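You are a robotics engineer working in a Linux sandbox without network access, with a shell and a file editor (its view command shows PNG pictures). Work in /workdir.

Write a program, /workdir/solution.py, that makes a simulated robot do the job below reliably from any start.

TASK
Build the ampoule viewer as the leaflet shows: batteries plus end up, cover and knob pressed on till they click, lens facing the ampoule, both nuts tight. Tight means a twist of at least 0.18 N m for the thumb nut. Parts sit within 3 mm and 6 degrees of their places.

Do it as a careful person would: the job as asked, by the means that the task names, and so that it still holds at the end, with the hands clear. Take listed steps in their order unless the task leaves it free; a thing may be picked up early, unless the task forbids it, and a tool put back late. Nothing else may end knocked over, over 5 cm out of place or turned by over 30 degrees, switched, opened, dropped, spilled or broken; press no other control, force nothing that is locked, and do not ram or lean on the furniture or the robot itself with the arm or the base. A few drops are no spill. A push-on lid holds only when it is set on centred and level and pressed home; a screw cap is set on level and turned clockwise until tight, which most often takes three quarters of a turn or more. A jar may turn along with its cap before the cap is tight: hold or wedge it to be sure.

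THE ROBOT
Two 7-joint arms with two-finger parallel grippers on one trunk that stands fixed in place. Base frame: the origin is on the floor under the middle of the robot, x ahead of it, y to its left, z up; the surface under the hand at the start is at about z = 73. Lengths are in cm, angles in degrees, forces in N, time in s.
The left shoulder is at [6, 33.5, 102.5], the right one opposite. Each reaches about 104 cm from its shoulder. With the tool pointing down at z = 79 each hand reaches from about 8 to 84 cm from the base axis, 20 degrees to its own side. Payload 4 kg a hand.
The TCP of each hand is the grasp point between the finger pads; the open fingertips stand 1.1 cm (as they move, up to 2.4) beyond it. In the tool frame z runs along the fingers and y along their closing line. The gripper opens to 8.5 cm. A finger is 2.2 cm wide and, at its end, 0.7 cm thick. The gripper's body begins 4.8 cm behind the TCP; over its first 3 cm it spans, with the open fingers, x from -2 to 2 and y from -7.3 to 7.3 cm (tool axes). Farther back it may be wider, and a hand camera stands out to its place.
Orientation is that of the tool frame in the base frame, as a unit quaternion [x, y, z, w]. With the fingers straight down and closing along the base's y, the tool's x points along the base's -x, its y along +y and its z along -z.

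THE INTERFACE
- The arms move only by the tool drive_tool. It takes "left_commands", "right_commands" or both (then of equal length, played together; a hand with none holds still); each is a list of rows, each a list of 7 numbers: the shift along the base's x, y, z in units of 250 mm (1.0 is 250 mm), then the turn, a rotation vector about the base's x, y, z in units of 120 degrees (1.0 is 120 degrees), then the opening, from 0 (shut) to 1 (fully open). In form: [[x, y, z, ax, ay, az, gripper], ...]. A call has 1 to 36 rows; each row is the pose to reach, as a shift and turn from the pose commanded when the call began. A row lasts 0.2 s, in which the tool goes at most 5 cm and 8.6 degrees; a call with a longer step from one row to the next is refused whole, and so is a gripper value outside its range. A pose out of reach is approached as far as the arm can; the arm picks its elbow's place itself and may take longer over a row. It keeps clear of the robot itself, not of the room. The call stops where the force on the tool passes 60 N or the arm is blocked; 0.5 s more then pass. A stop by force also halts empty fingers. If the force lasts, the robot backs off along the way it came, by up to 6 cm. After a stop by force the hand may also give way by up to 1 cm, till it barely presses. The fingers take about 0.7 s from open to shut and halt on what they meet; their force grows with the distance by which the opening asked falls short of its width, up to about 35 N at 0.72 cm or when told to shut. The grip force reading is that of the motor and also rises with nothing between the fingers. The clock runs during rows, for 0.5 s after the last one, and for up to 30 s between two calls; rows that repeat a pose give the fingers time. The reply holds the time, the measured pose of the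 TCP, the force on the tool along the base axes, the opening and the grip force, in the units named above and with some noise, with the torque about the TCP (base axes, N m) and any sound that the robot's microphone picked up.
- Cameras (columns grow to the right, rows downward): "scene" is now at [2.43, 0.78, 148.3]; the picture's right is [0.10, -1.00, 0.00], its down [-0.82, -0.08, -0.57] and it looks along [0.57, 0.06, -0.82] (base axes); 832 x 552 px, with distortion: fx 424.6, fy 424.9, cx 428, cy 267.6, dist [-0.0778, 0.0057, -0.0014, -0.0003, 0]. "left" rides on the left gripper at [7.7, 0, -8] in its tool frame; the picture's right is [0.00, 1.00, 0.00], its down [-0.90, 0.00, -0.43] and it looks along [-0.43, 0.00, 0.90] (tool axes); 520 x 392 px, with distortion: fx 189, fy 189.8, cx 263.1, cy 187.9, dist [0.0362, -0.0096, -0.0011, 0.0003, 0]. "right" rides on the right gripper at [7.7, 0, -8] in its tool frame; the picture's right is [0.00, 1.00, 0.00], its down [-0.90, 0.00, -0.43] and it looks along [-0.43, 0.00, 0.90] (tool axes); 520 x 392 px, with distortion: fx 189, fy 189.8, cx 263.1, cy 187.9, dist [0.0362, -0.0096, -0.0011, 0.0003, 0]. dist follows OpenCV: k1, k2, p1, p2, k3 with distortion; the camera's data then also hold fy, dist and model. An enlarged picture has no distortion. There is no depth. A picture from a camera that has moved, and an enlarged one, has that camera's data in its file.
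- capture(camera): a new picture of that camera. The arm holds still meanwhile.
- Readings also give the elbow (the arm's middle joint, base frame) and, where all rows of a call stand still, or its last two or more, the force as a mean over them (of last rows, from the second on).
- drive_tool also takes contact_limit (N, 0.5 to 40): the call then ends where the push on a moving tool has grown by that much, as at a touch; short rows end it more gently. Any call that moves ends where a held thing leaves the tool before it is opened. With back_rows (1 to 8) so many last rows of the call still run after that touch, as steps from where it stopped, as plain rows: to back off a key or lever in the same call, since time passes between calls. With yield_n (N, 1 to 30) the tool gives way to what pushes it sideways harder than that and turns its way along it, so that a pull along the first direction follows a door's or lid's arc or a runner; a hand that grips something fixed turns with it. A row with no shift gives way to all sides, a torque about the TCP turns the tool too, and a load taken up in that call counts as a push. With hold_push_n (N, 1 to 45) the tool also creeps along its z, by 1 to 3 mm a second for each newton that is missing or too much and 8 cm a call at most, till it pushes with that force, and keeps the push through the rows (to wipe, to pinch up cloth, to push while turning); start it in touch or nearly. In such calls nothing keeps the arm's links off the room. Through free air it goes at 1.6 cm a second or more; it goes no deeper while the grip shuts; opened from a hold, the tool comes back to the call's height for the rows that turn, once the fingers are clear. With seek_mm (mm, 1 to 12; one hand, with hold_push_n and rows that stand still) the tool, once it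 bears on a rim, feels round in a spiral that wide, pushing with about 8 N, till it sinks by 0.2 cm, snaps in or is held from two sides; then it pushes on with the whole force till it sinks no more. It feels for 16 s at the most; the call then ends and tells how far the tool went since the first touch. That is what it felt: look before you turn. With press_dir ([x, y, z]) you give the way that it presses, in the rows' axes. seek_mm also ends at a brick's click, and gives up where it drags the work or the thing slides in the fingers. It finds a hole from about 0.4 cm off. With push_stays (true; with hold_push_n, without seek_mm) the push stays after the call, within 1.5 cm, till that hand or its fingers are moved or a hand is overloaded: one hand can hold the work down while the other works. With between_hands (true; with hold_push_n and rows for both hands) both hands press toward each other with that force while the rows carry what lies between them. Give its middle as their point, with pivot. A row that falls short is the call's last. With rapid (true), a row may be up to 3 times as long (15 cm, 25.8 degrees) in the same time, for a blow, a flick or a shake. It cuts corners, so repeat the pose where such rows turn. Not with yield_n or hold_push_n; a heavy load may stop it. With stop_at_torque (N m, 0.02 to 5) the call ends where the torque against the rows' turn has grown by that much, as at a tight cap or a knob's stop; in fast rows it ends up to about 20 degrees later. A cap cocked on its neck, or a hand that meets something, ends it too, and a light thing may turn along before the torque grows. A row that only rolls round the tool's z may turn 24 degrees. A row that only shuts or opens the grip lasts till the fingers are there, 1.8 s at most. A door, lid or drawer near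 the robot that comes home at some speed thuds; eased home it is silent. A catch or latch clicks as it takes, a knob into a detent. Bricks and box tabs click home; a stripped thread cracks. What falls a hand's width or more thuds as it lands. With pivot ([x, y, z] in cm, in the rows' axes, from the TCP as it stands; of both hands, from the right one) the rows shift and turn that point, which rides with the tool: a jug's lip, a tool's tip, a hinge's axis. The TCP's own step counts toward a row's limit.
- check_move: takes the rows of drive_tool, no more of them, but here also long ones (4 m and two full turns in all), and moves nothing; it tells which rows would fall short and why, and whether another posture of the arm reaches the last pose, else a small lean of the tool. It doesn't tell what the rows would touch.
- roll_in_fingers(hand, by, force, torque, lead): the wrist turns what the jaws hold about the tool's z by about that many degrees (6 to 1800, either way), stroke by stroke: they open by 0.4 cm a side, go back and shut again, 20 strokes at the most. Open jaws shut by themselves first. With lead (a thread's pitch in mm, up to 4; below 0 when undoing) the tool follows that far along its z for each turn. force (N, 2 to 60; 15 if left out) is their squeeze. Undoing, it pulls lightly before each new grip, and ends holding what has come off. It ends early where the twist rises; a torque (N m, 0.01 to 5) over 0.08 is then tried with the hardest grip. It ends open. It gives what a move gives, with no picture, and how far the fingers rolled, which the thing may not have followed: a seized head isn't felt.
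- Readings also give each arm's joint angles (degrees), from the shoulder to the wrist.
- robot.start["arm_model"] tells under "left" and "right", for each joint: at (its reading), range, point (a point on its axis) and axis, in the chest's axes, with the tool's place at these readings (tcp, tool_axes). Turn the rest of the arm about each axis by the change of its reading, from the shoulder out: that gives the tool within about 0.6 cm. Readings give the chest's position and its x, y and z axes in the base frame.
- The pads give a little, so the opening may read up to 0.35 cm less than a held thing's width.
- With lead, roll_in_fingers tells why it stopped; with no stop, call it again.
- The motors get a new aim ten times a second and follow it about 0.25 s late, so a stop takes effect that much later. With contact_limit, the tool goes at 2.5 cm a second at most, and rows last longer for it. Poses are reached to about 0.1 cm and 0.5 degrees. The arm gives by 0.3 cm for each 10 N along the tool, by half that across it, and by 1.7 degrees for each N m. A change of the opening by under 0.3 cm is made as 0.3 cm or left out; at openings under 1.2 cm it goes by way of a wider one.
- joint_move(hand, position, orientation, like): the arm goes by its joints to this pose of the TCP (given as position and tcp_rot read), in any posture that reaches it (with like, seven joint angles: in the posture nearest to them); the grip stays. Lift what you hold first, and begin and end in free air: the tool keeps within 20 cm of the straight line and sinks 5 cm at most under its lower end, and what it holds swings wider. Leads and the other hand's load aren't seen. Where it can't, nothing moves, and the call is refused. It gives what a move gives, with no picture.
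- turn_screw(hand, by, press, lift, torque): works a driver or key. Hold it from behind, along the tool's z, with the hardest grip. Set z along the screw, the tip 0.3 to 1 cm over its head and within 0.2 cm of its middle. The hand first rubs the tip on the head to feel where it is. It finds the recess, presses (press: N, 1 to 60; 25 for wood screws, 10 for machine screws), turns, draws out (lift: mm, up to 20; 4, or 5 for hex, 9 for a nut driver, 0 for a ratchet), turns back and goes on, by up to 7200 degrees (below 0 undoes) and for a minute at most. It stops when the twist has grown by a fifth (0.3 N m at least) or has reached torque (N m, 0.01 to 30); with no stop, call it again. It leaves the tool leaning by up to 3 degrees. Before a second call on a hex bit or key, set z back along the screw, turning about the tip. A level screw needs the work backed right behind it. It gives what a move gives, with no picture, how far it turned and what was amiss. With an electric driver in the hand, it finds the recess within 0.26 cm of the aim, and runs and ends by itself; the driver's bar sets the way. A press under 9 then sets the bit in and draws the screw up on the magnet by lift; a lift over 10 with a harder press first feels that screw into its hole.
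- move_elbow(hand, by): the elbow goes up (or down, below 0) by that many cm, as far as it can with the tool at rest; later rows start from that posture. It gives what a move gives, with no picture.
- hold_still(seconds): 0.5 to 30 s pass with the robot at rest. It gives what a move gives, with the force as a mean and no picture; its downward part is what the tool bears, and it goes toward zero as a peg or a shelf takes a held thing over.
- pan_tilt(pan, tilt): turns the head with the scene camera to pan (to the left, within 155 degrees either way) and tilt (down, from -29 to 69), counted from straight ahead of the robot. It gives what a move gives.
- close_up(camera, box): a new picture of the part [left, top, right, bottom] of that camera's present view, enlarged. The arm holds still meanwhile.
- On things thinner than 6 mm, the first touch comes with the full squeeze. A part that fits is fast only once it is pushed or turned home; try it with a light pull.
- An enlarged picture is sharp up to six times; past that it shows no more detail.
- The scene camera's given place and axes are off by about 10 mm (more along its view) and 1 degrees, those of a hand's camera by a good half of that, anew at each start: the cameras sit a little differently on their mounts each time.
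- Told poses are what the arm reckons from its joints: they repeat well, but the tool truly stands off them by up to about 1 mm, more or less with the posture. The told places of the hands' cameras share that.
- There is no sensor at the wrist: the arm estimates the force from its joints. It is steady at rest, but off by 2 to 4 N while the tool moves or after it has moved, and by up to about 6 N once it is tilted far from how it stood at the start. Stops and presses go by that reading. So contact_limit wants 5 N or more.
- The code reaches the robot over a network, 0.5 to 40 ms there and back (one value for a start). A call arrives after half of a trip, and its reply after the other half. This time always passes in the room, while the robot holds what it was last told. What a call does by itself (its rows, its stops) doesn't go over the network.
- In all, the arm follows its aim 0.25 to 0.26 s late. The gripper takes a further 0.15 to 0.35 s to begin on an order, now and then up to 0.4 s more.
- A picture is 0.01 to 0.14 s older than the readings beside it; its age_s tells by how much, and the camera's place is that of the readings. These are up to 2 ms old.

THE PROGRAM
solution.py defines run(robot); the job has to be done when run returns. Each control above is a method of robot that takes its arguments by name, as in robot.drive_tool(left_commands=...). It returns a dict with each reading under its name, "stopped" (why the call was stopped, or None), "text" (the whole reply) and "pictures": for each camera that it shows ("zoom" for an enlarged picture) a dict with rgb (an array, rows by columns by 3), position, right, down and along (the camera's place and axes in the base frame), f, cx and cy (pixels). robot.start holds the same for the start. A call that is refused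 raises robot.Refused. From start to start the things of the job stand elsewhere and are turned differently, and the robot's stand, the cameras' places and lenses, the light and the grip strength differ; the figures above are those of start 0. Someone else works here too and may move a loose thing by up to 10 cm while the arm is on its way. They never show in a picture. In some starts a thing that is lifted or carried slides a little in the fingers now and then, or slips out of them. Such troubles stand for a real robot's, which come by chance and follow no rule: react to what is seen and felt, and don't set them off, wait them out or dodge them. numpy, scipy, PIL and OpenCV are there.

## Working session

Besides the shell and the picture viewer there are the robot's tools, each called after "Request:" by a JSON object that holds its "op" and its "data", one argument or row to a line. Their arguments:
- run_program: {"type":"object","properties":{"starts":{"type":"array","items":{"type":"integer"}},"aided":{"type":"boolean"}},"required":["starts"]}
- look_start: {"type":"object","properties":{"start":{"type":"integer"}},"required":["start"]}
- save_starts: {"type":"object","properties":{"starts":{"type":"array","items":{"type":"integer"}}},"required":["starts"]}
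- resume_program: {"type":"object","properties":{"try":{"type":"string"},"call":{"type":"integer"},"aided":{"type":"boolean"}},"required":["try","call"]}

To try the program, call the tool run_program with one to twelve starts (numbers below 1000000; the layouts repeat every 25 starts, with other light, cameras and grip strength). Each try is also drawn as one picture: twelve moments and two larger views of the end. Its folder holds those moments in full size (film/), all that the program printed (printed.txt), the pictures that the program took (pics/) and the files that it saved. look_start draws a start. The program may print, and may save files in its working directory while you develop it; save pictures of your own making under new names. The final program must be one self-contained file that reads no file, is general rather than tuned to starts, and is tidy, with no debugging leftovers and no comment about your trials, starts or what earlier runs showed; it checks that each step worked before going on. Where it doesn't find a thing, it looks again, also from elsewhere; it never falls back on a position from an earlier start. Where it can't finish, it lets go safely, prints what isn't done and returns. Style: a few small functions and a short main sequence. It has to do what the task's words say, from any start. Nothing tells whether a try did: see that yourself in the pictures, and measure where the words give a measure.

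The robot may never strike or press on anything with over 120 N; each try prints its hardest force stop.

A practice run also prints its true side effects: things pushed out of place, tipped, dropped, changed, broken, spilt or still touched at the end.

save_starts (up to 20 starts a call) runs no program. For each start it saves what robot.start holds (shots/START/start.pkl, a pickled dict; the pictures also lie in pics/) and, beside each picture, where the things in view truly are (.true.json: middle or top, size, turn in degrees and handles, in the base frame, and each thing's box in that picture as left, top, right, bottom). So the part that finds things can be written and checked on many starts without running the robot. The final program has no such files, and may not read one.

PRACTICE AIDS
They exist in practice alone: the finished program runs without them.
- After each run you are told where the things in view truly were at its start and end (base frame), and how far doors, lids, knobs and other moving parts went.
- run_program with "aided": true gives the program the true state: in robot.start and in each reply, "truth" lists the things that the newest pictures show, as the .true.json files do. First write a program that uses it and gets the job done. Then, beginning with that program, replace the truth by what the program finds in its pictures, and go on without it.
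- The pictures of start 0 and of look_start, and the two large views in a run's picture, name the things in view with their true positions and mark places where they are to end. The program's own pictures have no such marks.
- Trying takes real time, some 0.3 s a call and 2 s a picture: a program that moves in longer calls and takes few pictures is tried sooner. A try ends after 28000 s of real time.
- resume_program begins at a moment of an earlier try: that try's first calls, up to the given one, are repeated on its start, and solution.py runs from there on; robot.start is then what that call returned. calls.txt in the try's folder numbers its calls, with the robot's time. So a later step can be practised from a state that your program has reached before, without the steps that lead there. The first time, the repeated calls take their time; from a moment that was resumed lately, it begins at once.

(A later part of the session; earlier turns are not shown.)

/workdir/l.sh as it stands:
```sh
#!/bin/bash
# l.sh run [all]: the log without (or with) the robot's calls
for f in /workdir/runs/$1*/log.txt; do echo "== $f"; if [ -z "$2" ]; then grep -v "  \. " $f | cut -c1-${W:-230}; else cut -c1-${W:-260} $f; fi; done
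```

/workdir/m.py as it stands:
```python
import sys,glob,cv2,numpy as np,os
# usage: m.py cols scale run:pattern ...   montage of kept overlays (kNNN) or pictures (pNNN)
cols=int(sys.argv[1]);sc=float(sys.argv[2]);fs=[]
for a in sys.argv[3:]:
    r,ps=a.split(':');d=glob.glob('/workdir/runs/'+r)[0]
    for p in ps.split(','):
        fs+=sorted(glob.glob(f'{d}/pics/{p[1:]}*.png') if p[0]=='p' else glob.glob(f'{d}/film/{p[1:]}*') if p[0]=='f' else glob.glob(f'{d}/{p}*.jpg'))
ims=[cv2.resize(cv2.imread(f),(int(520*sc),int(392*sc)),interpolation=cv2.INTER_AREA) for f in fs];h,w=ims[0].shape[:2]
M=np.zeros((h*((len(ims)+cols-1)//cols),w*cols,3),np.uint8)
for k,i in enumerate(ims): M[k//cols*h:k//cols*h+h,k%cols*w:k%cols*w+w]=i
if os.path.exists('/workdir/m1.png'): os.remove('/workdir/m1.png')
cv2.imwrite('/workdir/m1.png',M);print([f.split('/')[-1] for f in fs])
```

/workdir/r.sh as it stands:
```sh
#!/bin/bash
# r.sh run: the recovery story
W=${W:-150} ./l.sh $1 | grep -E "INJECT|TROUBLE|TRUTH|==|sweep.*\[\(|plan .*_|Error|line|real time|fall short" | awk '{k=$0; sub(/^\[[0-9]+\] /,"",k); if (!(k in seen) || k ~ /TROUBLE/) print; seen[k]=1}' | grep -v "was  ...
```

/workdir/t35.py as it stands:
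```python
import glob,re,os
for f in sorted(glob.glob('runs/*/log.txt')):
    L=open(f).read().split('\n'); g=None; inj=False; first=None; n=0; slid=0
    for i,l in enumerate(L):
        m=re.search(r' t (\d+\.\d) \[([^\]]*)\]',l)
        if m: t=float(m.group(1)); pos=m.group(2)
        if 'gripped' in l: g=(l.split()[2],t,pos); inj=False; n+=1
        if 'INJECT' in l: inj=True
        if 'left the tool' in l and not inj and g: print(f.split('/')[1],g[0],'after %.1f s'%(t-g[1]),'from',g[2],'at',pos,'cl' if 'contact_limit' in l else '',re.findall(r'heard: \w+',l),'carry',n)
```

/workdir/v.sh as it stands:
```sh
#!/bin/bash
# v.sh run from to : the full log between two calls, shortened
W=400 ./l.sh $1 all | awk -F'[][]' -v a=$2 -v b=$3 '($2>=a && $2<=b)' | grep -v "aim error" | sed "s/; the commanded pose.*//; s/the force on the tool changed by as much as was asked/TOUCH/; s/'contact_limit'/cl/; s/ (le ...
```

```bash
cd /workdir; ./r.sh 023_start101 | grep -v "check " | tail -12; ./r.sh 023_start103 | grep -v "check " | cut -c1-120 | head -70
```

```text
[1662] plan nut_ right  (55.2 -15.7 75.2 | 75.0 -65.0) (35.4 3.4 76.1 | 150.0 25.0)
[1668] plan nut_ right  (56.5 -15.7 75.2 | 121.8 -65.0) (38.0 3.0 76.1 | 150.0 25.0)
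[1689] ! fingers did not get round the nut
[1692] TRUTH [([39.0, 2.5, 73.7], 0, 165.0)]
[1703] ! fingers did not get round the nut
[1717] ! fingers did not get round the nut
[1731] ! fingers did not get round the nut
[1745] ! fingers did not get round the nut
[1759] ! fingers did not get round the nut
[1773] ! fingers did not get round the nut
[1776] == FAILED nut
[1777] real time 6810.09 cpu 2241.45
== 023_start103/log.txt
[76] DROP post (59.7 26.6 98.1 | 102.7 15.5 -27.4)
[80] TRUTH [([89.0, 23.6, 74.0], 90, 122.0), ([55.4, 22.8, 79.4], 0, -72.0)]
[106] == DONE post
[172] TROUBLE no hand can take the post
[173] TRUTH [([89.0, 23.6, 74.0], 90, 122.0)]
[396] TROUBLE no hand can take the post
[453] TROUBLE no hand can take the post
[714] TROUBLE no hand can take the post
[724] ! post is not where it was seen
[763] TROUBLE no hand can take the post
[776] plan post_ left  (54.9 45.0 75.6 | 0.8 0.0) (43.7 -2.5 75.6 | -90.0 0.0)
[784] plan post_ left  (57.4 43.3 75.6 | 1.3 -0.1) (43.7 -2.5 75.6 | -90.0 0.0)
[792] plan post_ left  (54.2 45.7 75.6 | 0.5 -0.3) (43.7 -2.5 75.6 | -90.0 0.0)
[800] plan post_ left  (55.9 47.7 75.6 | 1.0 -0.1) (43.7 -2.5 75.6 | -90.0 0.0)
[802] ! post is not where it was seen
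[841] TROUBLE no hand can take the post
[842] == FAILED post
[925] DROP battery (42.7 8.1 84.3 | -43.0 -32.5 -7.5)
[929] TRUTH [([46.3, 11.1, 74.3], 90, 88.0)]
[984] ! stalk is not where it was seen
[1179] TROUBLE no hand can take the battery
[1241] ! stalk is not where it was seen
[1256] plan battery_ right  (45.5 11.0 75.6 | -1.5 0.0) (33.7 17.4 75.6 | 90.0 0.0)
[1276] plan battery_ left  (33.7 19.1 75.2 | -90.0 -65.0) (42.8 -13.0 76.4 | -150.0 25.0)
[1311] == DONE battery
[1320] DROP knob (45.2 -22.2 89.5 | 49.6 -26.9 -19.5)
[1325] TRUTH [([44.1, -15.7, 74.1], 90, -95.0)]
[1335] plan knob_ right  (43.3 -15.8 75.6 | 177.9 0.0) (35.7 18.0 75.6 | 90.0 0.0)
[1357] plan knob_ left  (35.7 19.8 75.2 | -90.0 -65.0) (42.7 -18.1 76.3 | -150.0 25.0)
[1394] == DONE knob
[1419] ! stalk is not where it was seen
[1422] TRUTH [([46.6, 6.4, 73.6], 90, 74.0)]
[1433] ! stalk is not where it was seen
[1445] ! stalk is not where it was seen
[1457] ! stalk is not where it was seen
[1469] ! stalk is not where it was seen
[1481] ! stalk is not where it was seen
[1493] ! stalk is not where it was seen
[1571] TROUBLE no hand can take the stalk
[1572] == FAILED stalk
[1584] plan stalk_ left  (52.6 -2.3 77.0 | -115.3 -0.0) (33.7 7.3 75.4 | 180.0 0.0)
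[1614] DROP ampoule (51.5 -36.0 88.1 | -48.4 26.9 -14.5)
[1618] TRUTH [([62.0, -41.0, 73.7], 91, -120.0)]
[1630] plan stalk_ left  (52.3 -2.9 77.2 | -115.8 -10.0) (33.0 7.3 75.6 | 180.0 -10.0)
[1636] plan ampoule_ right  (59.9 -40.0 75.6 | 150.5 -0.0) (33.7 7.2 75.6 | 90.0 0.0)
[1657] plan ampoule_ right  (33.7 5.8 75.5 | 90.0 -55.0) (42.8 -16.0 75.8 | 120.0 35.0)
[1694] == DONE ampoule
[1738] plan nut_ right  (39.4 -6.6 75.2 | 90.0 -65.0) (32.5 -11.3 76.1 | 135.0 25.0)
[1801] plan nut_ right  (34.0 -12.8 75.6 | 135.0 0.0) (43.7 -3.0 75.6 | 90.0 0.0)
[1807] plan nut_ left  (33.7 -11.8 75.6 | 135.4 -0.0) (43.7 -3.0 75.6 | -90.0 0.0)
[1828] plan nut_ right  (43.7 -4.3 75.4 | 90.0 -55.0) (34.6 -6.9 75.7 | 150.0 35.0)
[1850] plan nut_ left  (35.7 -5.6 75.2 | -90.0 -65.0) (42.5 -3.7 76.1 | -135.0 25.0)
[1872] plan nut_ left  (44.0 -2.2 75.6 | -135.0 0.0) (35.7 -7.0 75.6 | -90.0 0.0)
[1880] plan nut_ left  (43.2 -2.8 75.6 | -136.1 -0.0) (35.7 -8.0 75.6 | -90.0 0.0)
[1900] plan nut_ right  (35.7 -9.7 75.2 | 90.0 -65.0) (43.0 -1.8 76.1 | 135.0 25.0)
[1922] plan nut_ right  (43.2 -4.3 75.2 | 75.0 -65.0) (34.2 -6.7 76.1 | 150.0 25.0)
[1939] ! nut does not get to its place
[1943] TRUTH [([35.6, -7.4, 74.3], 90, -120.0)]
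[1953] plan nut_ left  (36.2 -5.8 75.2 | -90.0 -65.0) (42.5 -3.7 76.1 | -135.0 25.0)
[1959] plan nut_ right  (36.1 -7.9 75.5 | 150.4 0.0) (43.7 -3.0 75.6 | 90.0 0.0)
[1965] plan nut_ left  (35.2 -7.3 75.6 | 149.9 -0.0) (43.7 -3.0 75.6 | -90.0 0.0)
[1996] TRUTH [([43.8, -4.8, 73.7], 0, -45.0)]
[2012] DROP nut (45.2 -4.3 84.1 | -61.7 -6.6 30.6)
[2016] TRUTH [([49.9, -0.6, 74.3], 90, -89.0)]
[2093] plan stalk_ right  (46.2 6.0 75.6 | 161.7 -0.0) (39.7 -2.5 75.6 | 90.0 0.0)
[2095] ! stalk is not where it was seen
[2170] TROUBLE no hand can take the nut
[2183] plan nut_ right  (49.4 -0.6 75.8 | -179.4 20.0) (39.7 -2.3 75.8 | 90.0 20.0)
[2203] plan nut_ left  (39.7 -0.7 75.4 | -90.0 -55.0) (42.8 -13.4 75.7 | -135.0 35.0)
```

```bash
cd /workdir; W=420 ./l.sh 023_start101 | awk -F'[][]' '($2>=55 && $2<=310)' | grep -v "check\|aim error\|seat\|SEAT" | cut -c1-400 | head -50
```

```text
[57] INJECT drop post (59.74 34.40 92.15 | 109.2 -30.7 -19.4)
[58] TROUBLE the post was dropped
[61] TRUTH [([62.6, 24.0, 74.5], 90, 3.0), ([58.9, 22.4, 79.4], 0, -65.0)]
[68] survey knob 50.2,-22.1,73.0 0 r98; black panel 70.7,10.3,73.7 88 r94; vial 56.9,-41.5,73.0 0 r90; vial 56.8,-47.7,73.0 0 r89; vial 63.3,-47.9,73.0 0 r89; nut 77.3,-24.8,73.0 0 r87; vial 50.4,-47.6,73.0 0 r87; bar 67.0,30.3,73.0 -89 r87; lens 62.5,-29.7,73.0 98 r86; white panel 70.4,-2.8,73.7 88 r85; vial 69.6,-47.8,73.0 0 r84; vial 50.2,-41.6,73.0 0 r82; nut 64.6,-13.1,73.0 0 r81; vial 69.4,-
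[68] plan post left cost 1.292 w 1.98 (59.02 22.49 84.83 | -66.6 -0.0 180.0) (58.87 2.58 85.23 | -90.1 0.0 180.0)
[70] inspect post (59.02 22.49 73.80 | 113.4 0.0 0.0) -> (58.98 22.55 73.79 | 113.9 0.0 -0.0) 0.561 [0:0.56 0:0.56 0:0.18 0:0.15 0:0.45 0:0.25 0:0.20 2:0.39 2:0.11 3:0.38]
[73] gripped post 0.02 27.1 (-0.01 -0.01 -0.02 | 0.1 -0.1 -0.3)
[74] hold post S (0.01 -0.03 0.00 | 0.1 -0.0 0.5) 0.72 0.74 
[77] hold post  (-0.01 -0.00 0.02 | 0.0 0.1 -0.2) 0.72 0.71 
[84] stopped post (-0.04 0.02 0.04 | 0.2 0.3 0.3)
[87] == DONE post
[87] plan post left cost 3.775 w 1.98 (69.26 15.96 84.03 | -78.3 -0.0 180.0) (58.90 13.58 85.23 | -90.1 0.0 180.0)
[89] inspect post (69.26 15.96 73.00 | 101.7 0.0 0.0) -> (70.09 15.09 72.97 | 74.6 0.5 0.0) 0.217 [0:0.08 0:0.12 0:0.09 0:0.08 0:0.10 2:0.15 3:0.22]
[89] TROUBLE the post is not where it was seen
[92] TRUTH [([62.6, 24.0, 74.5], 90, 4.0)]
[99] survey knob 50.2,-22.1,73.0 0 r98; black panel 70.7,10.3,73.7 88 r94; vial 56.9,-41.5,73.0 0 r90; vial 56.9,-47.7,73.0 0 r90; vial 63.3,-47.9,73.0 0 r88; nut 77.3,-24.8,73.0 0 r88; vial 50.4,-47.6,73.0 0 r87; lens 62.5,-29.7,73.0 98 r87; white panel 70.4,-2.9,73.7 88 r86; vial 69.6,-47.8,73.0 0 r84; vial 69.4,-41.5,73.0 0 r82; vial 50.2,-41.5,73.0 0 r81; nut 64.6,-13.1,73.0 0 r81; vial 63.2,-
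[141] TROUBLE no hand can take the post
[142] TRUTH [([62.6, 24.0, 74.5], 90, 4.0)]
[149] survey knob 50.2,-22.1,73.0 0 r98; black panel 70.7,10.3,73.7 88 r94; vial 56.9,-41.5,73.0 0 r90; vial 56.9,-47.8,73.0 0 r90; nut 77.3,-24.8,73.0 0 r88; vial 63.3,-48.0,73.0 0 r88; lens 62.5,-29.7,73.0 98 r87; vial 50.4,-47.6,73.0 0 r87; white panel 70.4,-2.9,73.7 88 r86; vial 69.6,-47.8,73.0 0 r85; vial 69.4,-41.5,73.0 0 r82; nut 64.6,-13.1,73.0 0 r81; vial 50.2,-41.6,73.0 0 r81; vial 63.2,
[191] TROUBLE no hand can take the post
[192] TRUTH [([62.6, 24.0, 74.5], 90, 4.0)]
[199] survey knob 50.2,-22.1,73.0 0 r98; black panel 70.7,10.3,73.7 88 r94; vial 56.9,-41.5,73.0 0 r90; vial 56.9,-47.8,73.0 0 r90; lens 62.5,-29.8,73.0 98 r87; nut 77.3,-24.8,73.0 0 r87; vial 63.3,-48.0,73.0 0 r87; vial 50.4,-47.6,73.0 0 r86; white panel 70.4,-2.9,73.7 88 r86; vial 69.6,-47.8,73.0 0 r84; vial 69.6,-41.6,73.0 0 r82; nut 64.6,-13.1,73.0 0 r81; vial 50.2,-41.6,73.0 0 r81; vial 63.2,
[241] plan bar left cost 3.67 w 5.0 (66.98 30.27 75.39 | -89.1 0.0 180.0) (28.87 -22.41 75.39 | -90.0 0.0 180.0)
[243] inspect bar (66.98 30.27 73.00 | -89.1 0.0 -0.0) -> (66.89 30.19 73.00 | -88.8 -0.0 0.0) 0.593 [0:0.59 0:0.59]
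[245] gripped bar 1.56 0.5 (-0.01 0.06 1.47 | -0.0 0.2 -0.0)
[245] TROUBLE the fingers did not get round the bar
[248] TRUTH [([62.6, 24.0, 74.5], 90, 5.0)]
[255] survey knob 50.2,-22.1,73.0 0 r98; black panel 70.7,10.3,73.7 88 r93; vial 56.9,-41.5,73.0 0 r90; vial 56.9,-47.8,73.0 0 r89; vial 63.3,-47.9,73.0 0 r89; lens 62.5,-29.7,73.0 98 r87; nut 77.3,-24.8,73.0 0 r87; vial 50.4,-47.6,73.0 0 r87; white panel 70.4,-2.8,73.7 88 r85; vial 69.6,-47.8,73.0 0 r84; vial 50.2,-41.6,73.0 0 r82; vial 69.4,-41.5,73.0 0 r81; nut 64.6,-13.1,73.0 0 r81; bar 67.0,3
[297] plan bar left cost 3.669 w 5.0 (67.05 30.27 75.39 | -88.8 0.0 180.0) (28.87 -22.41 75.39 | -90.0 0.0 180.0)
[299] inspect bar (67.05 30.27 73.00 | -88.8 0.0 -0.0) -> (66.89 30.17 73.00 | -88.7 -0.0 0.0) 0.575 [0:0.58 0:0.57]
[301] gripped bar 1.56 0.2 (0.02 0.02 1.43 | -0.1 -0.4 0.1)
[301] TROUBLE the fingers did not get round the bar
[304] TRUTH [([62.6, 23.9, 74.5], 90, 5.0)]
```

```bash
cd /workdir; ls runs/023_start101/pics | grep -E "^(08[0-9]|09[0-9]|24[0-9])" | grep png | tr '\n' ' '; ls runs/023_start101 | grep -E "^k(08|24).*jpg" | tr '\n' ' '
```

```text
080_zoom.png 081_zoom.png 082_zoom.png 083_zoom.png 084_zoom.png 087_zoom.png 092_zoom.png 095_zoom.png 096_zoom.png k087_seated_post.jpg k089_inspect_post.jpg k243_inspect_bar.jpg 
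```

```bash
cd /workdir; python3 m.py 3 0.9 023_start101:k089,k243,p095,p096,p092,p087
```

```text
['k089_inspect_post.jpg', 'k243_inspect_bar.jpg', '095_zoom.png', '096_zoom.png', '092_zoom.png', '087_zoom.png']
```

View /workdir/m1.png

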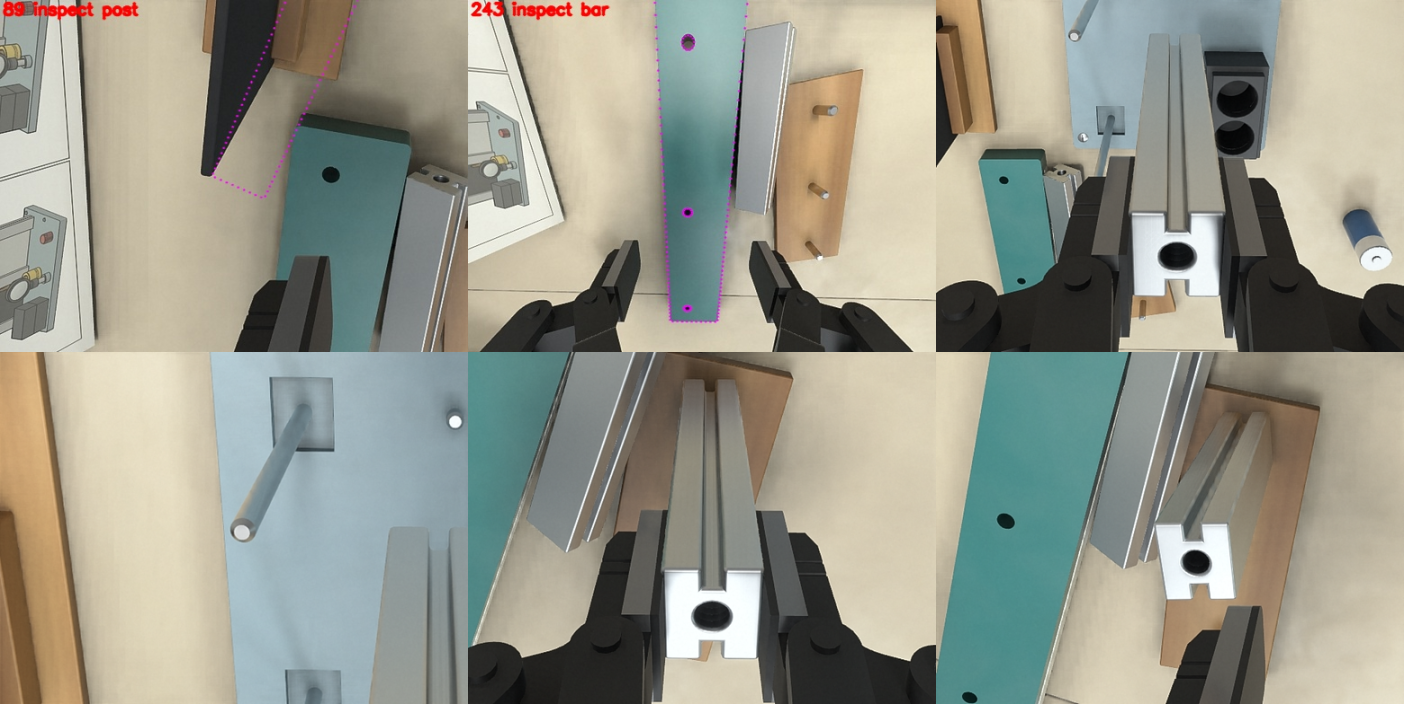

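```bash
cd /workdir; export OMP_NUM_THREADS=1; python3 t35.py 2>&1 | cut -c1-200 | tail -30
```

```text
013_start4 battery after 1.3 s from 56.43, 20.89, 78.87 at 56.49, 20.91, 81.96  [] carry 7
016_start27 post after 1.5 s from 36.03, 38.12, 84.76 at 36.11, 38.08, 87.77  [] carry 1
016_start27 post after 1.6 s from 36.15, 38.13, 84.85 at 36.18, 38.13, 87.86  [] carry 2
016_start27 post after 1.5 s from 41.35, 28.19, 84.78 at 41.31, 28.22, 87.78  [] carry 4
016_start30 nut after 8.6 s from 72.24, -22.65, 75.81 at 37.02, 2.49, 77.86  [] carry 15
017_start26 cover after 4.1 s from 33.32, 0.82, 75.84 at 45.12, 8.26, 93.79  ['heard: thud'] carry 9
017_start26 nut after 3.1 s from 77.0, -25.27, 75.95 at 77.06, -25.29, 91.56  [] carry 16
017_start28 post after 5.2 s from 57.08, 17.4, 85.0 at 61.99, -10.09, 102.31  ['heard: thud'] carry 2
017_start28 post after 15.6 s from 53.83, 28.05, 85.26 at 63.31, -13.52, 94.79 cl ['heard: thud'] carry 3
017_start33 white after 14.0 s from 65.52, 0.06, 84.27 at 58.77, 2.03, 91.37 cl [] carry 5
017_start33 cover after 3.2 s from 38.29, -14.34, 75.85 at 38.23, -14.34, 93.22  ['heard: thud'] carry 10
017_start34 battery after 1.5 s from 44.53, 48.98, 78.87 at 44.53, 48.96, 81.84  [] carry 6
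019_start59 stalk after 1.5 s from 46.19, -0.35, 77.47 at 46.17, -0.33, 80.51  [] carry 10
021_start76 nut after 3.9 s from 64.68, -13.16, 75.86 at 64.68, -13.18, 93.01  ['heard: thud'] carry 18
021_start78 post after 2.7 s from 57.1, 17.36, 85.07 at 57.06, 17.46, 93.73  [] carry 2
021_start78 nut after 1.5 s from 41.69, -2.47, 75.77 at 41.73, -2.44, 78.75  [] carry 23
022_start102 battery after 3.4 s from 26.99, 16.21, 75.46 at 27.02, 16.18, 85.64  [] carry 3
023_start103 nut after 1.9 s from 43.81, -2.44, 75.83 at 43.8, -2.44, 78.88  [] carry 17
023_start103 nut after 3.2 s from 43.87, -4.38, 75.56 at 43.74, -4.32, 88.58  ['heard: thud'] carry 43
023_start104 nut after 61.0 s from 38.78, -4.35, 75.61 at 37.23, 5.54, 75.26  [] carry 35
023_start104 nut after 5.3 s from 36.81, 7.45, 75.37 at 36.07, 2.85, 93.83  ['heard: thud'] carry 38
```

```bash
cd /workdir; ./r.sh 023_start104 | grep -v "check " | cut -c1-110 | head -45; ./r.sh 023_start105 | grep -v "check " | cut -c1-110 | head -45
```

```text
== 023_start104/log.txt
[77] DROP post (36.6 25.3 97.3 | 113.9 13.0 33.7)
[81] TRUTH [([28.3, 16.3, 74.0], 90, 53.0)]
[101] plan post_ left  (27.7 16.8 75.7 | -36.9 10.0) (30.8 -21.6 75.7 | -90.0 10.0)
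[122] plan post_ left  (30.8 -21.0 75.4 | -90.0 -55.0) (27.7 16.6 79.9 | -135.0 35.0)
[158] == DONE post
[275] DROP cover (69.4 -15.9 89.7 | -109.9 -11.4 34.5)
[279] TRUTH [([63.7, -28.1, 74.4], 180, 174.0)]
[338] ! lens is not where it was seen
[353] plan cover_ right  (63.6 -27.9 75.7 | -6.0 -30.0) (34.8 7.5 75.7 | 90.0 -30.0)
[382] plan cover_ right  (34.8 6.4 75.4 | 90.0 -55.0) (28.0 21.9 77.7 | -135.0 35.0)
[391] ! right arm was held up on its way
[397] TRUTH [([31.5, -2.1, 74.4], 0, -83.0)]
[425] == DONE cover
[454] DROP cup (54.1 -33.1 84.1 | -91.5 23.2 -9.2)
[458] TRUTH [([46.4, -29.8, 74.6], 91, 68.0)]
[470] plan cup_ right  (47.0 -29.9 75.9 | 157.5 10.0) (36.8 7.0 75.9 | 90.0 10.0)
[491] plan cup_ left  (36.8 9.0 75.7 | -90.0 -55.0) (27.7 -2.6 75.8 | -165.0 35.0)
[525] == DONE cup
[548] ! lens is not where it was seen
[551] TRUTH [([65.0, -36.4, 73.8], 96, 171.0)]
[565] ! fingers did not get round the lens
[582] ! fingers did not get round the lens
[599] ! fingers did not get round the lens
[613] ! lens is not where it was seen
[625] ! lens is not where it was seen
[645] plan lens_ right  (65.0 -36.9 75.5 | 80.9 30.0) (36.8 7.5 75.5 | -90.0 30.0)
[666] plan lens_ left  (36.8 9.0 75.0 | -90.0 -65.0) (27.4 -2.7 78.3 | -165.0 31.0)
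[693] DROP lens (24.9 -2.0 88.0 | -78.3 10.8 -32.5)
[697] TRUTH [([75.7, -67.2, 0.8], 96, -109.0)]
[706] ! lens is not where it was seen
[709] TRUTH []
[709] == FAILED lens
[725] DROP bar (64.8 31.7 84.6 | -86.0 27.5 18.1)
[729] TRUTH [([65.7, 33.7, 73.8], 0, -96.0)]
[756] == DONE bar
[765] DROP nut (38.1 -3.4 84.3 | 40.6 -14.3 34.4)
[769] TRUTH [([60.3, -17.3, 73.7], 0, 69.0), ([33.7, -2.1, 73.7], 180, -142.0)]
[779] plan nut_ left  (34.2 -0.1 75.2 | -105.0 -65.0) (35.6 6.4 76.1 | -135.0 25.0)
[801] plan nut_ left  (37.1 7.9 75.6 | -135.0 0.0) (38.8 -1.8 75.6 | -90.0 0.0)
[844] == DONE nut
[850] plan nut_ left  (36.5 7.2 75.6 | -135.3 -0.0) (38.8 -2.8 75.6 | -90.0 0.0)
[870] plan nut_ right  (38.8 -4.1 75.4 | 90.0 -55.0) (35.6 7.6 75.7 | 180.0 35.0)
[894] plan nut_ right  (37.3 5.7 75.2 | 105.0 -65.0) (35.4 -1.5 76.1 | 150.0 25.0)
[899] ! fingers did not get round the nut
== 023_start105/log.txt
[76] DROP post (59.4 16.0 94.5 | 106.9 30.1 -20.3)
[80] TRUTH [([66.1, 13.0, 75.1], 99, 0.0)]
[89] ! post is not where it was seen
[160] TROUBLE no hand can take the post
[173] plan post_ left  (66.8 13.2 75.6 | -32.2 0.0) (30.8 12.4 75.6 | -90.0 0.0)
[194] plan post_ right  (30.8 11.0 75.4 | 90.0 -55.0) (27.6 -7.2 79.9 | 165.0 35.0)
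[232] == DONE post
[350] DROP cover (74.1 -33.5 84.6 | -107.8 0.0 -0.2)
[354] TRUTH [([74.1, -33.5, 74.4], 0, -110.0)]
[383] == DONE cover
[410] DROP cup (52.5 -23.3 87.3 | -42.5 18.0 16.5)
[414] TRUTH [([56.6, -19.9, 74.6], 90, 9.0)]
[424] plan cup_ right  (56.9 -21.3 75.7 | 99.0 -55.0) (35.8 3.0 75.8 | 150.0 35.0)
[460] == DONE cup
[489] DROP lens (42.8 -20.7 85.4 | -108.2 22.7 -22.2)
[493] TRUTH [([32.8, -23.3, 74.3], 84, 16.0)]
[502] ! lens is not where it was seen
[543] TROUBLE no hand can take the lens
[585] TROUBLE no hand can take the lens
[627] TROUBLE no hand can take the lens
[640] plan lens_ right  (33.1 -21.7 76.9 | 148.0 -10.0) (36.8 3.1 76.9 | 90.0 -10.0)
[674] TROUBLE no hand can take the lens
[716] TROUBLE no hand can take the lens
[729] plan lens_ right  (33.1 -21.7 76.9 | 148.2 -10.0) (36.8 3.1 76.9 | 90.0 -10.0)
[763] TROUBLE no hand can take the lens
[764] == FAILED lens
[780] DROP bar (68.1 36.0 85.5 | 108.1 -27.9 -24.9)
[784] TRUTH [([68.6, 36.8, 73.8], 0, 112.0)]
[811] == DONE bar
[840] DROP nut (39.0 3.8 85.0 | 56.7 -28.3 12.3)
[844] TRUTH [([45.1, 30.9, 74.3], 90, -3.0), ([74.1, -6.4, 73.7], 0, -4.0)]
[892] == DONE nut
[898] plan nut_ left  (45.2 30.9 75.6 | -2.7 -0.0) (38.8 2.6 75.6 | 180.0 0.0)
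[919] plan nut_ right  (38.8 0.6 75.4 | 90.0 -55.0) (29.6 -2.2 75.7 | 165.0 35.0)
[963] real time 4307.47 cpu 918.9
```

```bash
cd /workdir; W=200 ./l.sh 023_start101 | awk -F'[][]' '($2>=1652 && $2<=1718)' | grep -v "check\|aim error\|seat\|SEAT\|survey" | cut -c1-220; W=900 ./l.sh 023_start101 | awk -F'[][]' '($2>=1690 && $2<=1705)' | grep survey | grep -o "nut[^;]*;"; ls runs/023_start101 | grep -E "^k1(6[6-9]|70).*jpg" | tr '\n' ' '
```

```text
[1652] TRUTH [([55.2, -13.7, 74.3], 90, -148.0)]
[1662] plan nut_ right cost 12.876 w 2.5 (55.28 -15.76 75.21 | 75.0 -65.0 180.0) (35.44 3.41 76.16 | 150.0 25.0 180.0)
[1664] inspect nut (55.78 -13.91 73.00 | -0.0 -0.0 0.0) -> (55.38 -13.86 73.00 | -58.2 0.0 -0.0) 0.549 [2:0.17 0:0.31 1:0.55 1:0.16 2:0.24 2:0.14]
[1668] plan nut_ right cost 13.028 w 2.5 (56.53 -15.71 75.21 | 121.8 -65.0 -180.0) (38.03 3.07 76.16 | 150.0 25.0 180.0)
[1670] inspect nut (55.38 -13.86 73.00 | -58.2 0.0 -0.0) -> (55.37 -13.85 72.99 | -58.0 0.0 0.0) 0.731 [1:0.73 0:0.37 1:0.73 2:0.48 2:0.15]
[1673] gripped nut 0.01 24.9 (-0.05 -0.02 -0.00 | -0.1 -0.0 0.1)
[1674] hold nut S (0.02 0.03 -0.00 | -0.1 -0.0 0.1) 0.91 0.91 
[1677] hold nut  (0.00 0.00 -0.00 | 0.0 0.0 -0.1) 1.0 0.95 
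[1682] stopped nut (-0.32 0.06 -0.13 | -0.5 -0.1 -0.1)
[1684] plan nut left cost 2.473 w 2.52 (38.87 2.59 75.75 | -120.0 0.0 180.0) (58.85 -8.42 90.35 | -120.1 -0.0 180.0)
[1687] inspect nut (38.87 2.59 73.00 | -30.0 0.0 0.0) -> (39.07 2.57 73.02 | -30.0 0.0 -0.0) 0.824 [0:0.82 0:0.82 0:0.13 0:0.10 1:0.26 1:0.32 1:0.26 2:0.63 2:0.14 2:0.14]
[1689] gripped nut 1.53 0.0 (-0.01 0.07 0.66 | -0.2 -0.0 -0.8)
[1689] TROUBLE the fingers did not get round the nut
[1692] TRUTH [([39.0, 2.5, 73.7], 0, 165.0)]
[1699] plan nut left cost 2.468 w 2.52 (39.03 2.65 75.75 | -120.0 -0.0 180.0) (58.85 -8.42 90.35 | -120.1 -0.0 180.0)
[1701] inspect nut (39.03 2.65 73.00 | -0.0 0.0 -0.0) -> (39.08 2.55 73.01 | 0.0 0.0 -0.0) 0.832 [0:0.83 0:0.83 0:0.12 1:0.18 1:0.46 1:0.27 2:0.64 2:0.21 2:0.16]
[1703] gripped nut 1.53 0.4 (-0.08 0.21 0.70 | 0.1 -0.0 -0.3)
[1703] TROUBLE the fingers did not get round the nut
[1706] TRUTH [([39.0, 2.5, 73.7], 0, 165.0)]
[1713] plan nut left cost 2.468 w 2.52 (39.03 2.65 75.75 | -120.0 -0.0 180.0) (58.85 -8.42 90.35 | -120.1 -0.0 180.0)
[1715] inspect nut (39.03 2.65 73.00 | -0.0 0.0 -0.0) -> (39.03 2.53 73.00 | 0.0 0.0 -0.0) 0.824 [0:0.82 0:0.82 0:0.13 0:0.12 1:0.15 1:0.45 1:0.28 2:0.62 2:0.18 2:0.16]
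[1717] gripped nut 1.53 0.0 (0.03 0.15 0.69 | 0.0 0.1 -0.1)
[1717] TROUBLE the fingers did not get round the nut
nut 39.0,2.6,73.0 0 r91;
k1664_inspect_nut.jpg k1670_inspect_nut.jpg k1674_hold_nut.jpg k1677_hold_nut.jpg k1687_inspect_nut.jpg k1701_inspect_nut.jpg 
```

```bash
cd /workdir; python3 m.py 3 0.7 023_start101:k1687,k1701; ./v.sh 023_start101 1686 1690;  W=1500 ./l.sh 023_start101 | awk -F'[][]' '($2>=1690 && $2<=1705)' | grep survey | grep -o "stalk[^;]*"
```

```text
['k1687_inspect_nut.jpg', 'k1701_inspect_nut.jpg']
[1686]  l  26r t 2895.2 [38.76, 2.5, 81.71] F [0.8, -0.6, 1.8] w 4.05 0.0 j7 50.3 
[1687] inspect nut (38.87 2.59 73.00 | -30.0 0.0 0.0) -> (39.07 2.57 73.02 | -30.0 0.0 -0.0) 0.824 [0:0.82 0:0.82 0:0.13 0:0.10 1:0.26 1:0.32 1:0.26 2:0.63 2:0.14 2:0.14]
[1688]  l  4r t 2900.0 [39.08, 2.56, 79.21] F [-1.7, -0.3, 1.5] w 4.05 0.1 j7 50.1 
[1689]  l {cl: 8} 8r t 2902.4 [39.04, 2.47, 76.37] F [0.3, 1.2, 1.0] w 4.05 0.0 j7 47.3 stopped in row 8: TOUCH
[1689] gripped nut 1.53 0.0 (-0.01 0.07 0.66 | -0.2 -0.0 -0.8)
[1689] TROUBLE the fingers did not get round the nut
stalk 63.5,14.1,73.0 0 r68
```

View /workdir/m1.png

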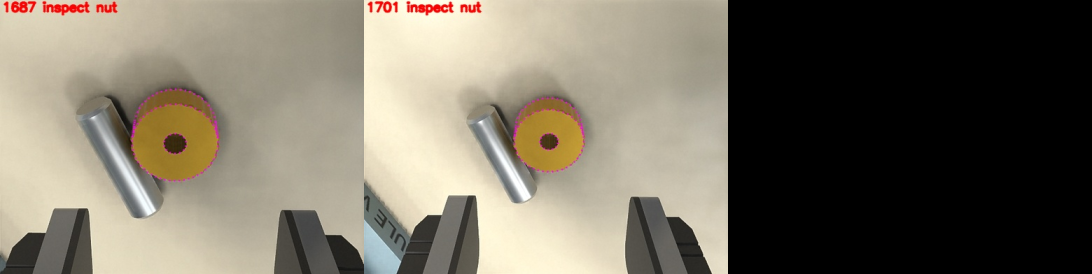

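```bash
cd /workdir; W=200 ./l.sh 023_start103 | grep "inspect stalk" | cut -c1-200 | head -14; W=200 ./l.sh 023_start104 023_start105 | grep -E "(inspect|gripped) lens" | cut -c1-200 | head -14;  W=200 ./l.sh 023_start105 | grep -E "(inspect|gripped) lens" | cut -c1-200 | head -14; W=1500 ./l.sh 023_start103 | awk -F'[][]' '($2>=1400 && $2<=1600)' | grep survey | grep -o "stalk[^;]*"
```

```text
[984] inspect stalk (44.96 8.15 73.00 | -0.0 0.0 -0.0) -> (47.04 6.30 73.00 | -0.0 -0.0 -0.0) 0.264 [0:0.13 0:0.25 0:0.26 0:0.00]
[1241] inspect stalk (43.66 6.51 73.00 | -0.0 -0.0 -0.0) -> (45.12 5.71 73.00 | -0.0 0.0 0.0) 0.321 [0:0.09 0:0.28 0:0.32 0:0.23]
[1417] inspect stalk (49.10 44.46 73.00 | 0.0 -0.0 -0.0) -> (51.06 43.94 73.00 | -0.0 0.0 -0.0) 0.389 [0:0.03 0:0.39 0:0.16 0:0.09]
[1419] inspect stalk (51.06 43.94 73.00 | -0.0 0.0 -0.0) -> (51.30 43.90 73.00 | -0.0 0.0 -0.0) 0.339 [0:0.34 0:0.35 0:0.28 0:0.15]
[1431] inspect stalk (49.10 44.46 73.00 | 0.0 -0.0 -0.0) -> (51.07 43.91 73.00 | -0.0 0.0 -0.0) 0.371 [0:0.04 0:0.37 0:0.14 0:0.01]
[1433] inspect stalk (51.07 43.91 73.00 | -0.0 0.0 -0.0) -> (51.31 43.91 73.00 | -0.0 0.0 0.0) 0.345 [0:0.34 0:0.35 0:0.28 0:0.15]
[1445] inspect stalk (81.13 45.57 73.00 | 0.0 0.0 0.0) -> (81.13 45.57 73.00 | 0.0 0.0 0.0) 0.008 [0:0.01 0:0.00 0:0.01 0:0.02]
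[1457] inspect stalk (81.14 16.96 73.00 | 0.0 -0.0 -0.0) -> (81.90 17.51 73.00 | 0.0 0.0 -0.0) 0.296 [0:0.11 0:0.30 0:0.23 0:0.27]
[1469] inspect stalk (49.10 44.46 73.00 | 0.0 -0.0 -0.0) -> (51.05 43.89 73.00 | 0.0 0.0 -0.0) 0.338 [0:0.10 0:0.34 0:0.14 0:0.02]
[1481] inspect stalk (54.96 43.60 73.00 | -0.0 -0.0 0.0) -> (53.16 43.83 73.00 | 0.0 -0.0 0.0) 0.316 [0:0.23 0:0.29 0:0.00 0:0.32]
[1493] inspect stalk (52.46 43.45 73.00 | -0.0 0.0 -0.0) -> (51.29 43.74 73.00 | -0.0 -0.0 -0.0) 0.313 [0:0.14 0:0.31 0:0.28 0:0.23]
[1586] inspect stalk (52.64 -2.35 74.60 | 154.7 -0.0 0.0) -> (53.60 0.01 74.60 | 102.1 0.0 -0.0) 0.42 [1:0.11 0:0.18 0:0.17 0:0.18 1:0.42 1:0.09 1:0.16]
[1632] inspect stalk (52.63 -2.35 74.60 | 154.2 -0.0 0.0) -> (53.55 0.38 74.60 | 101.7 -0.0 -0.0) 0.349 [1:0.13 0:0.21 0:0.16 0:0.15 1:0.35 1:0.13 1:0.27]
[2095] inspect stalk (46.26 6.06 73.00 | 161.7 -0.0 -0.0) -> (46.40 5.88 73.00 | 159.9 -0.0 -0.0) 0.294 [1:0.29 0:0.05 0:0.04 0:0.23 1:0.29 1:0.24 1:0.23]
[338] inspect lens (65.48 -33.67 73.00 | -0.7 -0.0 -0.0) -> (66.16 -33.29 73.00 | 104.1 0.0 0.0) 0.29 [0:0.05 0:0.29 0:0.26 0:0.22]
[546] inspect lens (63.24 -35.93 73.00 | 51.2 -0.0 0.0) -> (65.57 -33.60 73.00 | 45.2 -0.0 -0.0) 0.367 [0:0.15 0:0.37 0:0.21 0:0.21]
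[548] inspect lens (65.57 -33.60 73.00 | 45.2 -0.0 -0.0) -> (65.60 -33.66 73.00 | 47.1 0.0 0.0) 0.298 [0:0.30 0:0.30 0:0.29 0:0.19]
[560] inspect lens (63.24 -35.93 73.00 | 51.1 -0.0 0.0) -> (65.60 -33.57 73.00 | 45.3 -0.0 -0.0) 0.405 [0:0.16 0:0.40 0:0.20 0:0.21]
[562] inspect lens (65.60 -33.57 73.00 | 45.3 -0.0 -0.0) -> (65.52 -33.90 73.00 | 42.2 -0.0 -0.0) 0.398 [0:0.29 0:0.40 0:0.27 0:0.24]
[565] gripped lens -1.0 31.6 (0.05 -0.05 0.01 | 0.1 0.0 0.1)
[577] inspect lens (63.24 -35.93 73.00 | 51.2 -0.0 0.0) -> (65.55 -33.63 73.00 | 44.5 -0.0 -0.0) 0.38 [0:0.17 0:0.38 0:0.22 0:0.20]
[579] inspect lens (65.55 -33.63 73.00 | 44.5 -0.0 -0.0) -> (65.49 -33.95 73.00 | 42.2 -0.0 -0.0) 0.408 [0:0.29 0:0.41 0:0.30 0:0.20]
[582] gripped lens -1.0 32.9 (0.01 0.01 0.04 | -0.3 0.0 0.1)
[594] inspect lens (63.24 -35.93 73.00 | 51.1 -0.0 0.0) -> (65.54 -33.64 73.00 | 44.9 -0.0 -0.0) 0.389 [0:0.18 0:0.39 0:0.31 0:0.20]
[596] inspect lens (65.54 -33.64 73.00 | 44.9 -0.0 -0.0) -> (65.50 -33.94 73.00 | 42.1 -0.0 -0.0) 0.409 [0:0.29 0:0.41 0:0.29 0:0.24]
[599] gripped lens -1.0 31.5 (0.03 0.03 -0.01 | 0.1 0.2 0.3)
[611] inspect lens (63.24 -35.93 73.00 | 51.2 -0.0 0.0) -> (65.53 -33.66 73.00 | 44.6 -0.0 0.0) 0.383 [0:0.19 0:0.38 0:0.20 0:0.19]
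[613] inspect lens (65.53 -33.66 73.00 | 44.6 -0.0 0.0) -> (65.59 -33.68 73.00 | 46.1 0.0 0.0) 0.298 [0:0.30 0:0.31 0:0.29 0:0.20]
[482] inspect lens (44.63 -23.91 73.00 | 76.4 0.0 -0.0) -> (44.55 -23.87 73.00 | 76.3 0.0 0.0) 0.841 [0:0.84 0:0.84 0:0.40 0:0.23]
[485] gripped lens 0.0 38.0 (-0.05 0.06 0.05 | 0.1 0.1 0.2)
[502] inspect lens (44.51 -23.90 72.98 | -103.6 -0.1 0.2) -> (41.09 -20.75 72.97 | -117.5 0.2 -0.0) 0.113 [0:0.01 0:0.11 0:0.08 1:0.03 2:0.11]
[553] inspect lens (32.38 -21.24 73.00 | 146.8 0.0 0.0) -> (33.11 -24.24 73.20 | -75.2 -1.6 0.0) 0.431 [0:0.27 0:0.14 0:0.29 0:0.27 1:0.43 1:0.19 1:0.12 2:0.19 2:0.17 2:0.09]
[595] inspect lens (32.40 -21.23 73.00 | 146.2 0.0 0.0) -> (33.13 -24.24 73.11 | -75.2 0.5 -0.0) 0.425 [0:0.26 0:0.22 0:0.30 0:0.29 1:0.42 1:0.22 1:0.12 2:0.24 2:0.14 2:0.08]
[642] inspect lens (33.68 -22.12 73.00 | -32.0 0.0 -0.0) -> (33.15 -24.37 72.98 | 107.7 0.6 0.0) 0.442 [2:0.19 0:0.19 0:0.00 0:0.04 1:0.44 1:0.20 1:0.30 2:0.17 2:0.09 2:0.29]
[684] inspect lens (32.39 -21.24 73.00 | 147.3 0.0 0.0) -> (33.16 -24.28 73.11 | -75.8 -2.0 0.0) 0.407 [0:0.24 0:0.15 0:0.20 0:0.28 1:0.41 1:0.24 1:0.11 2:0.21 2:0.12 2:0.08]
[731] inspect lens (33.68 -22.13 73.00 | -31.8 0.0 -0.0) -> (33.16 -24.38 72.99 | 110.9 0.6 0.0) 0.453 [2:0.20 0:0.20 0:0.00 0:0.06 1:0.45 1:0.21 1:0.29 2:0.10 2:0.18 2:0.27]
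stalk 49.1,44.5,73.0 0 r36
stalk 81.1,45.6,73.0 0 r35
stalk 81.1,17.0,73.0 0 r34
stalk 49.1,44.5,73.0 0 r36
stalk 55.0,43.6,73.0 0 r34
stalk 52.5,43.5,73.0 0 r32
stalk_ 64.6,-48.3,73.0 -129 r55
stalk_ 52.6,-2.3,74.6 154 r46
```

```bash
cd /workdir; python3 m.py 3 0.8 023_start105:k553,k642 023_start103:k2095,k1586,k984 023_start104:k562
```

```text
['k553_inspect_lens.jpg', 'k642_inspect_lens.jpg', 'k2095_inspect_stalk.jpg', 'k1586_inspect_stalk.jpg', 'k984_inspect_stalk.jpg', 'k562_inspect_lens.jpg']
```

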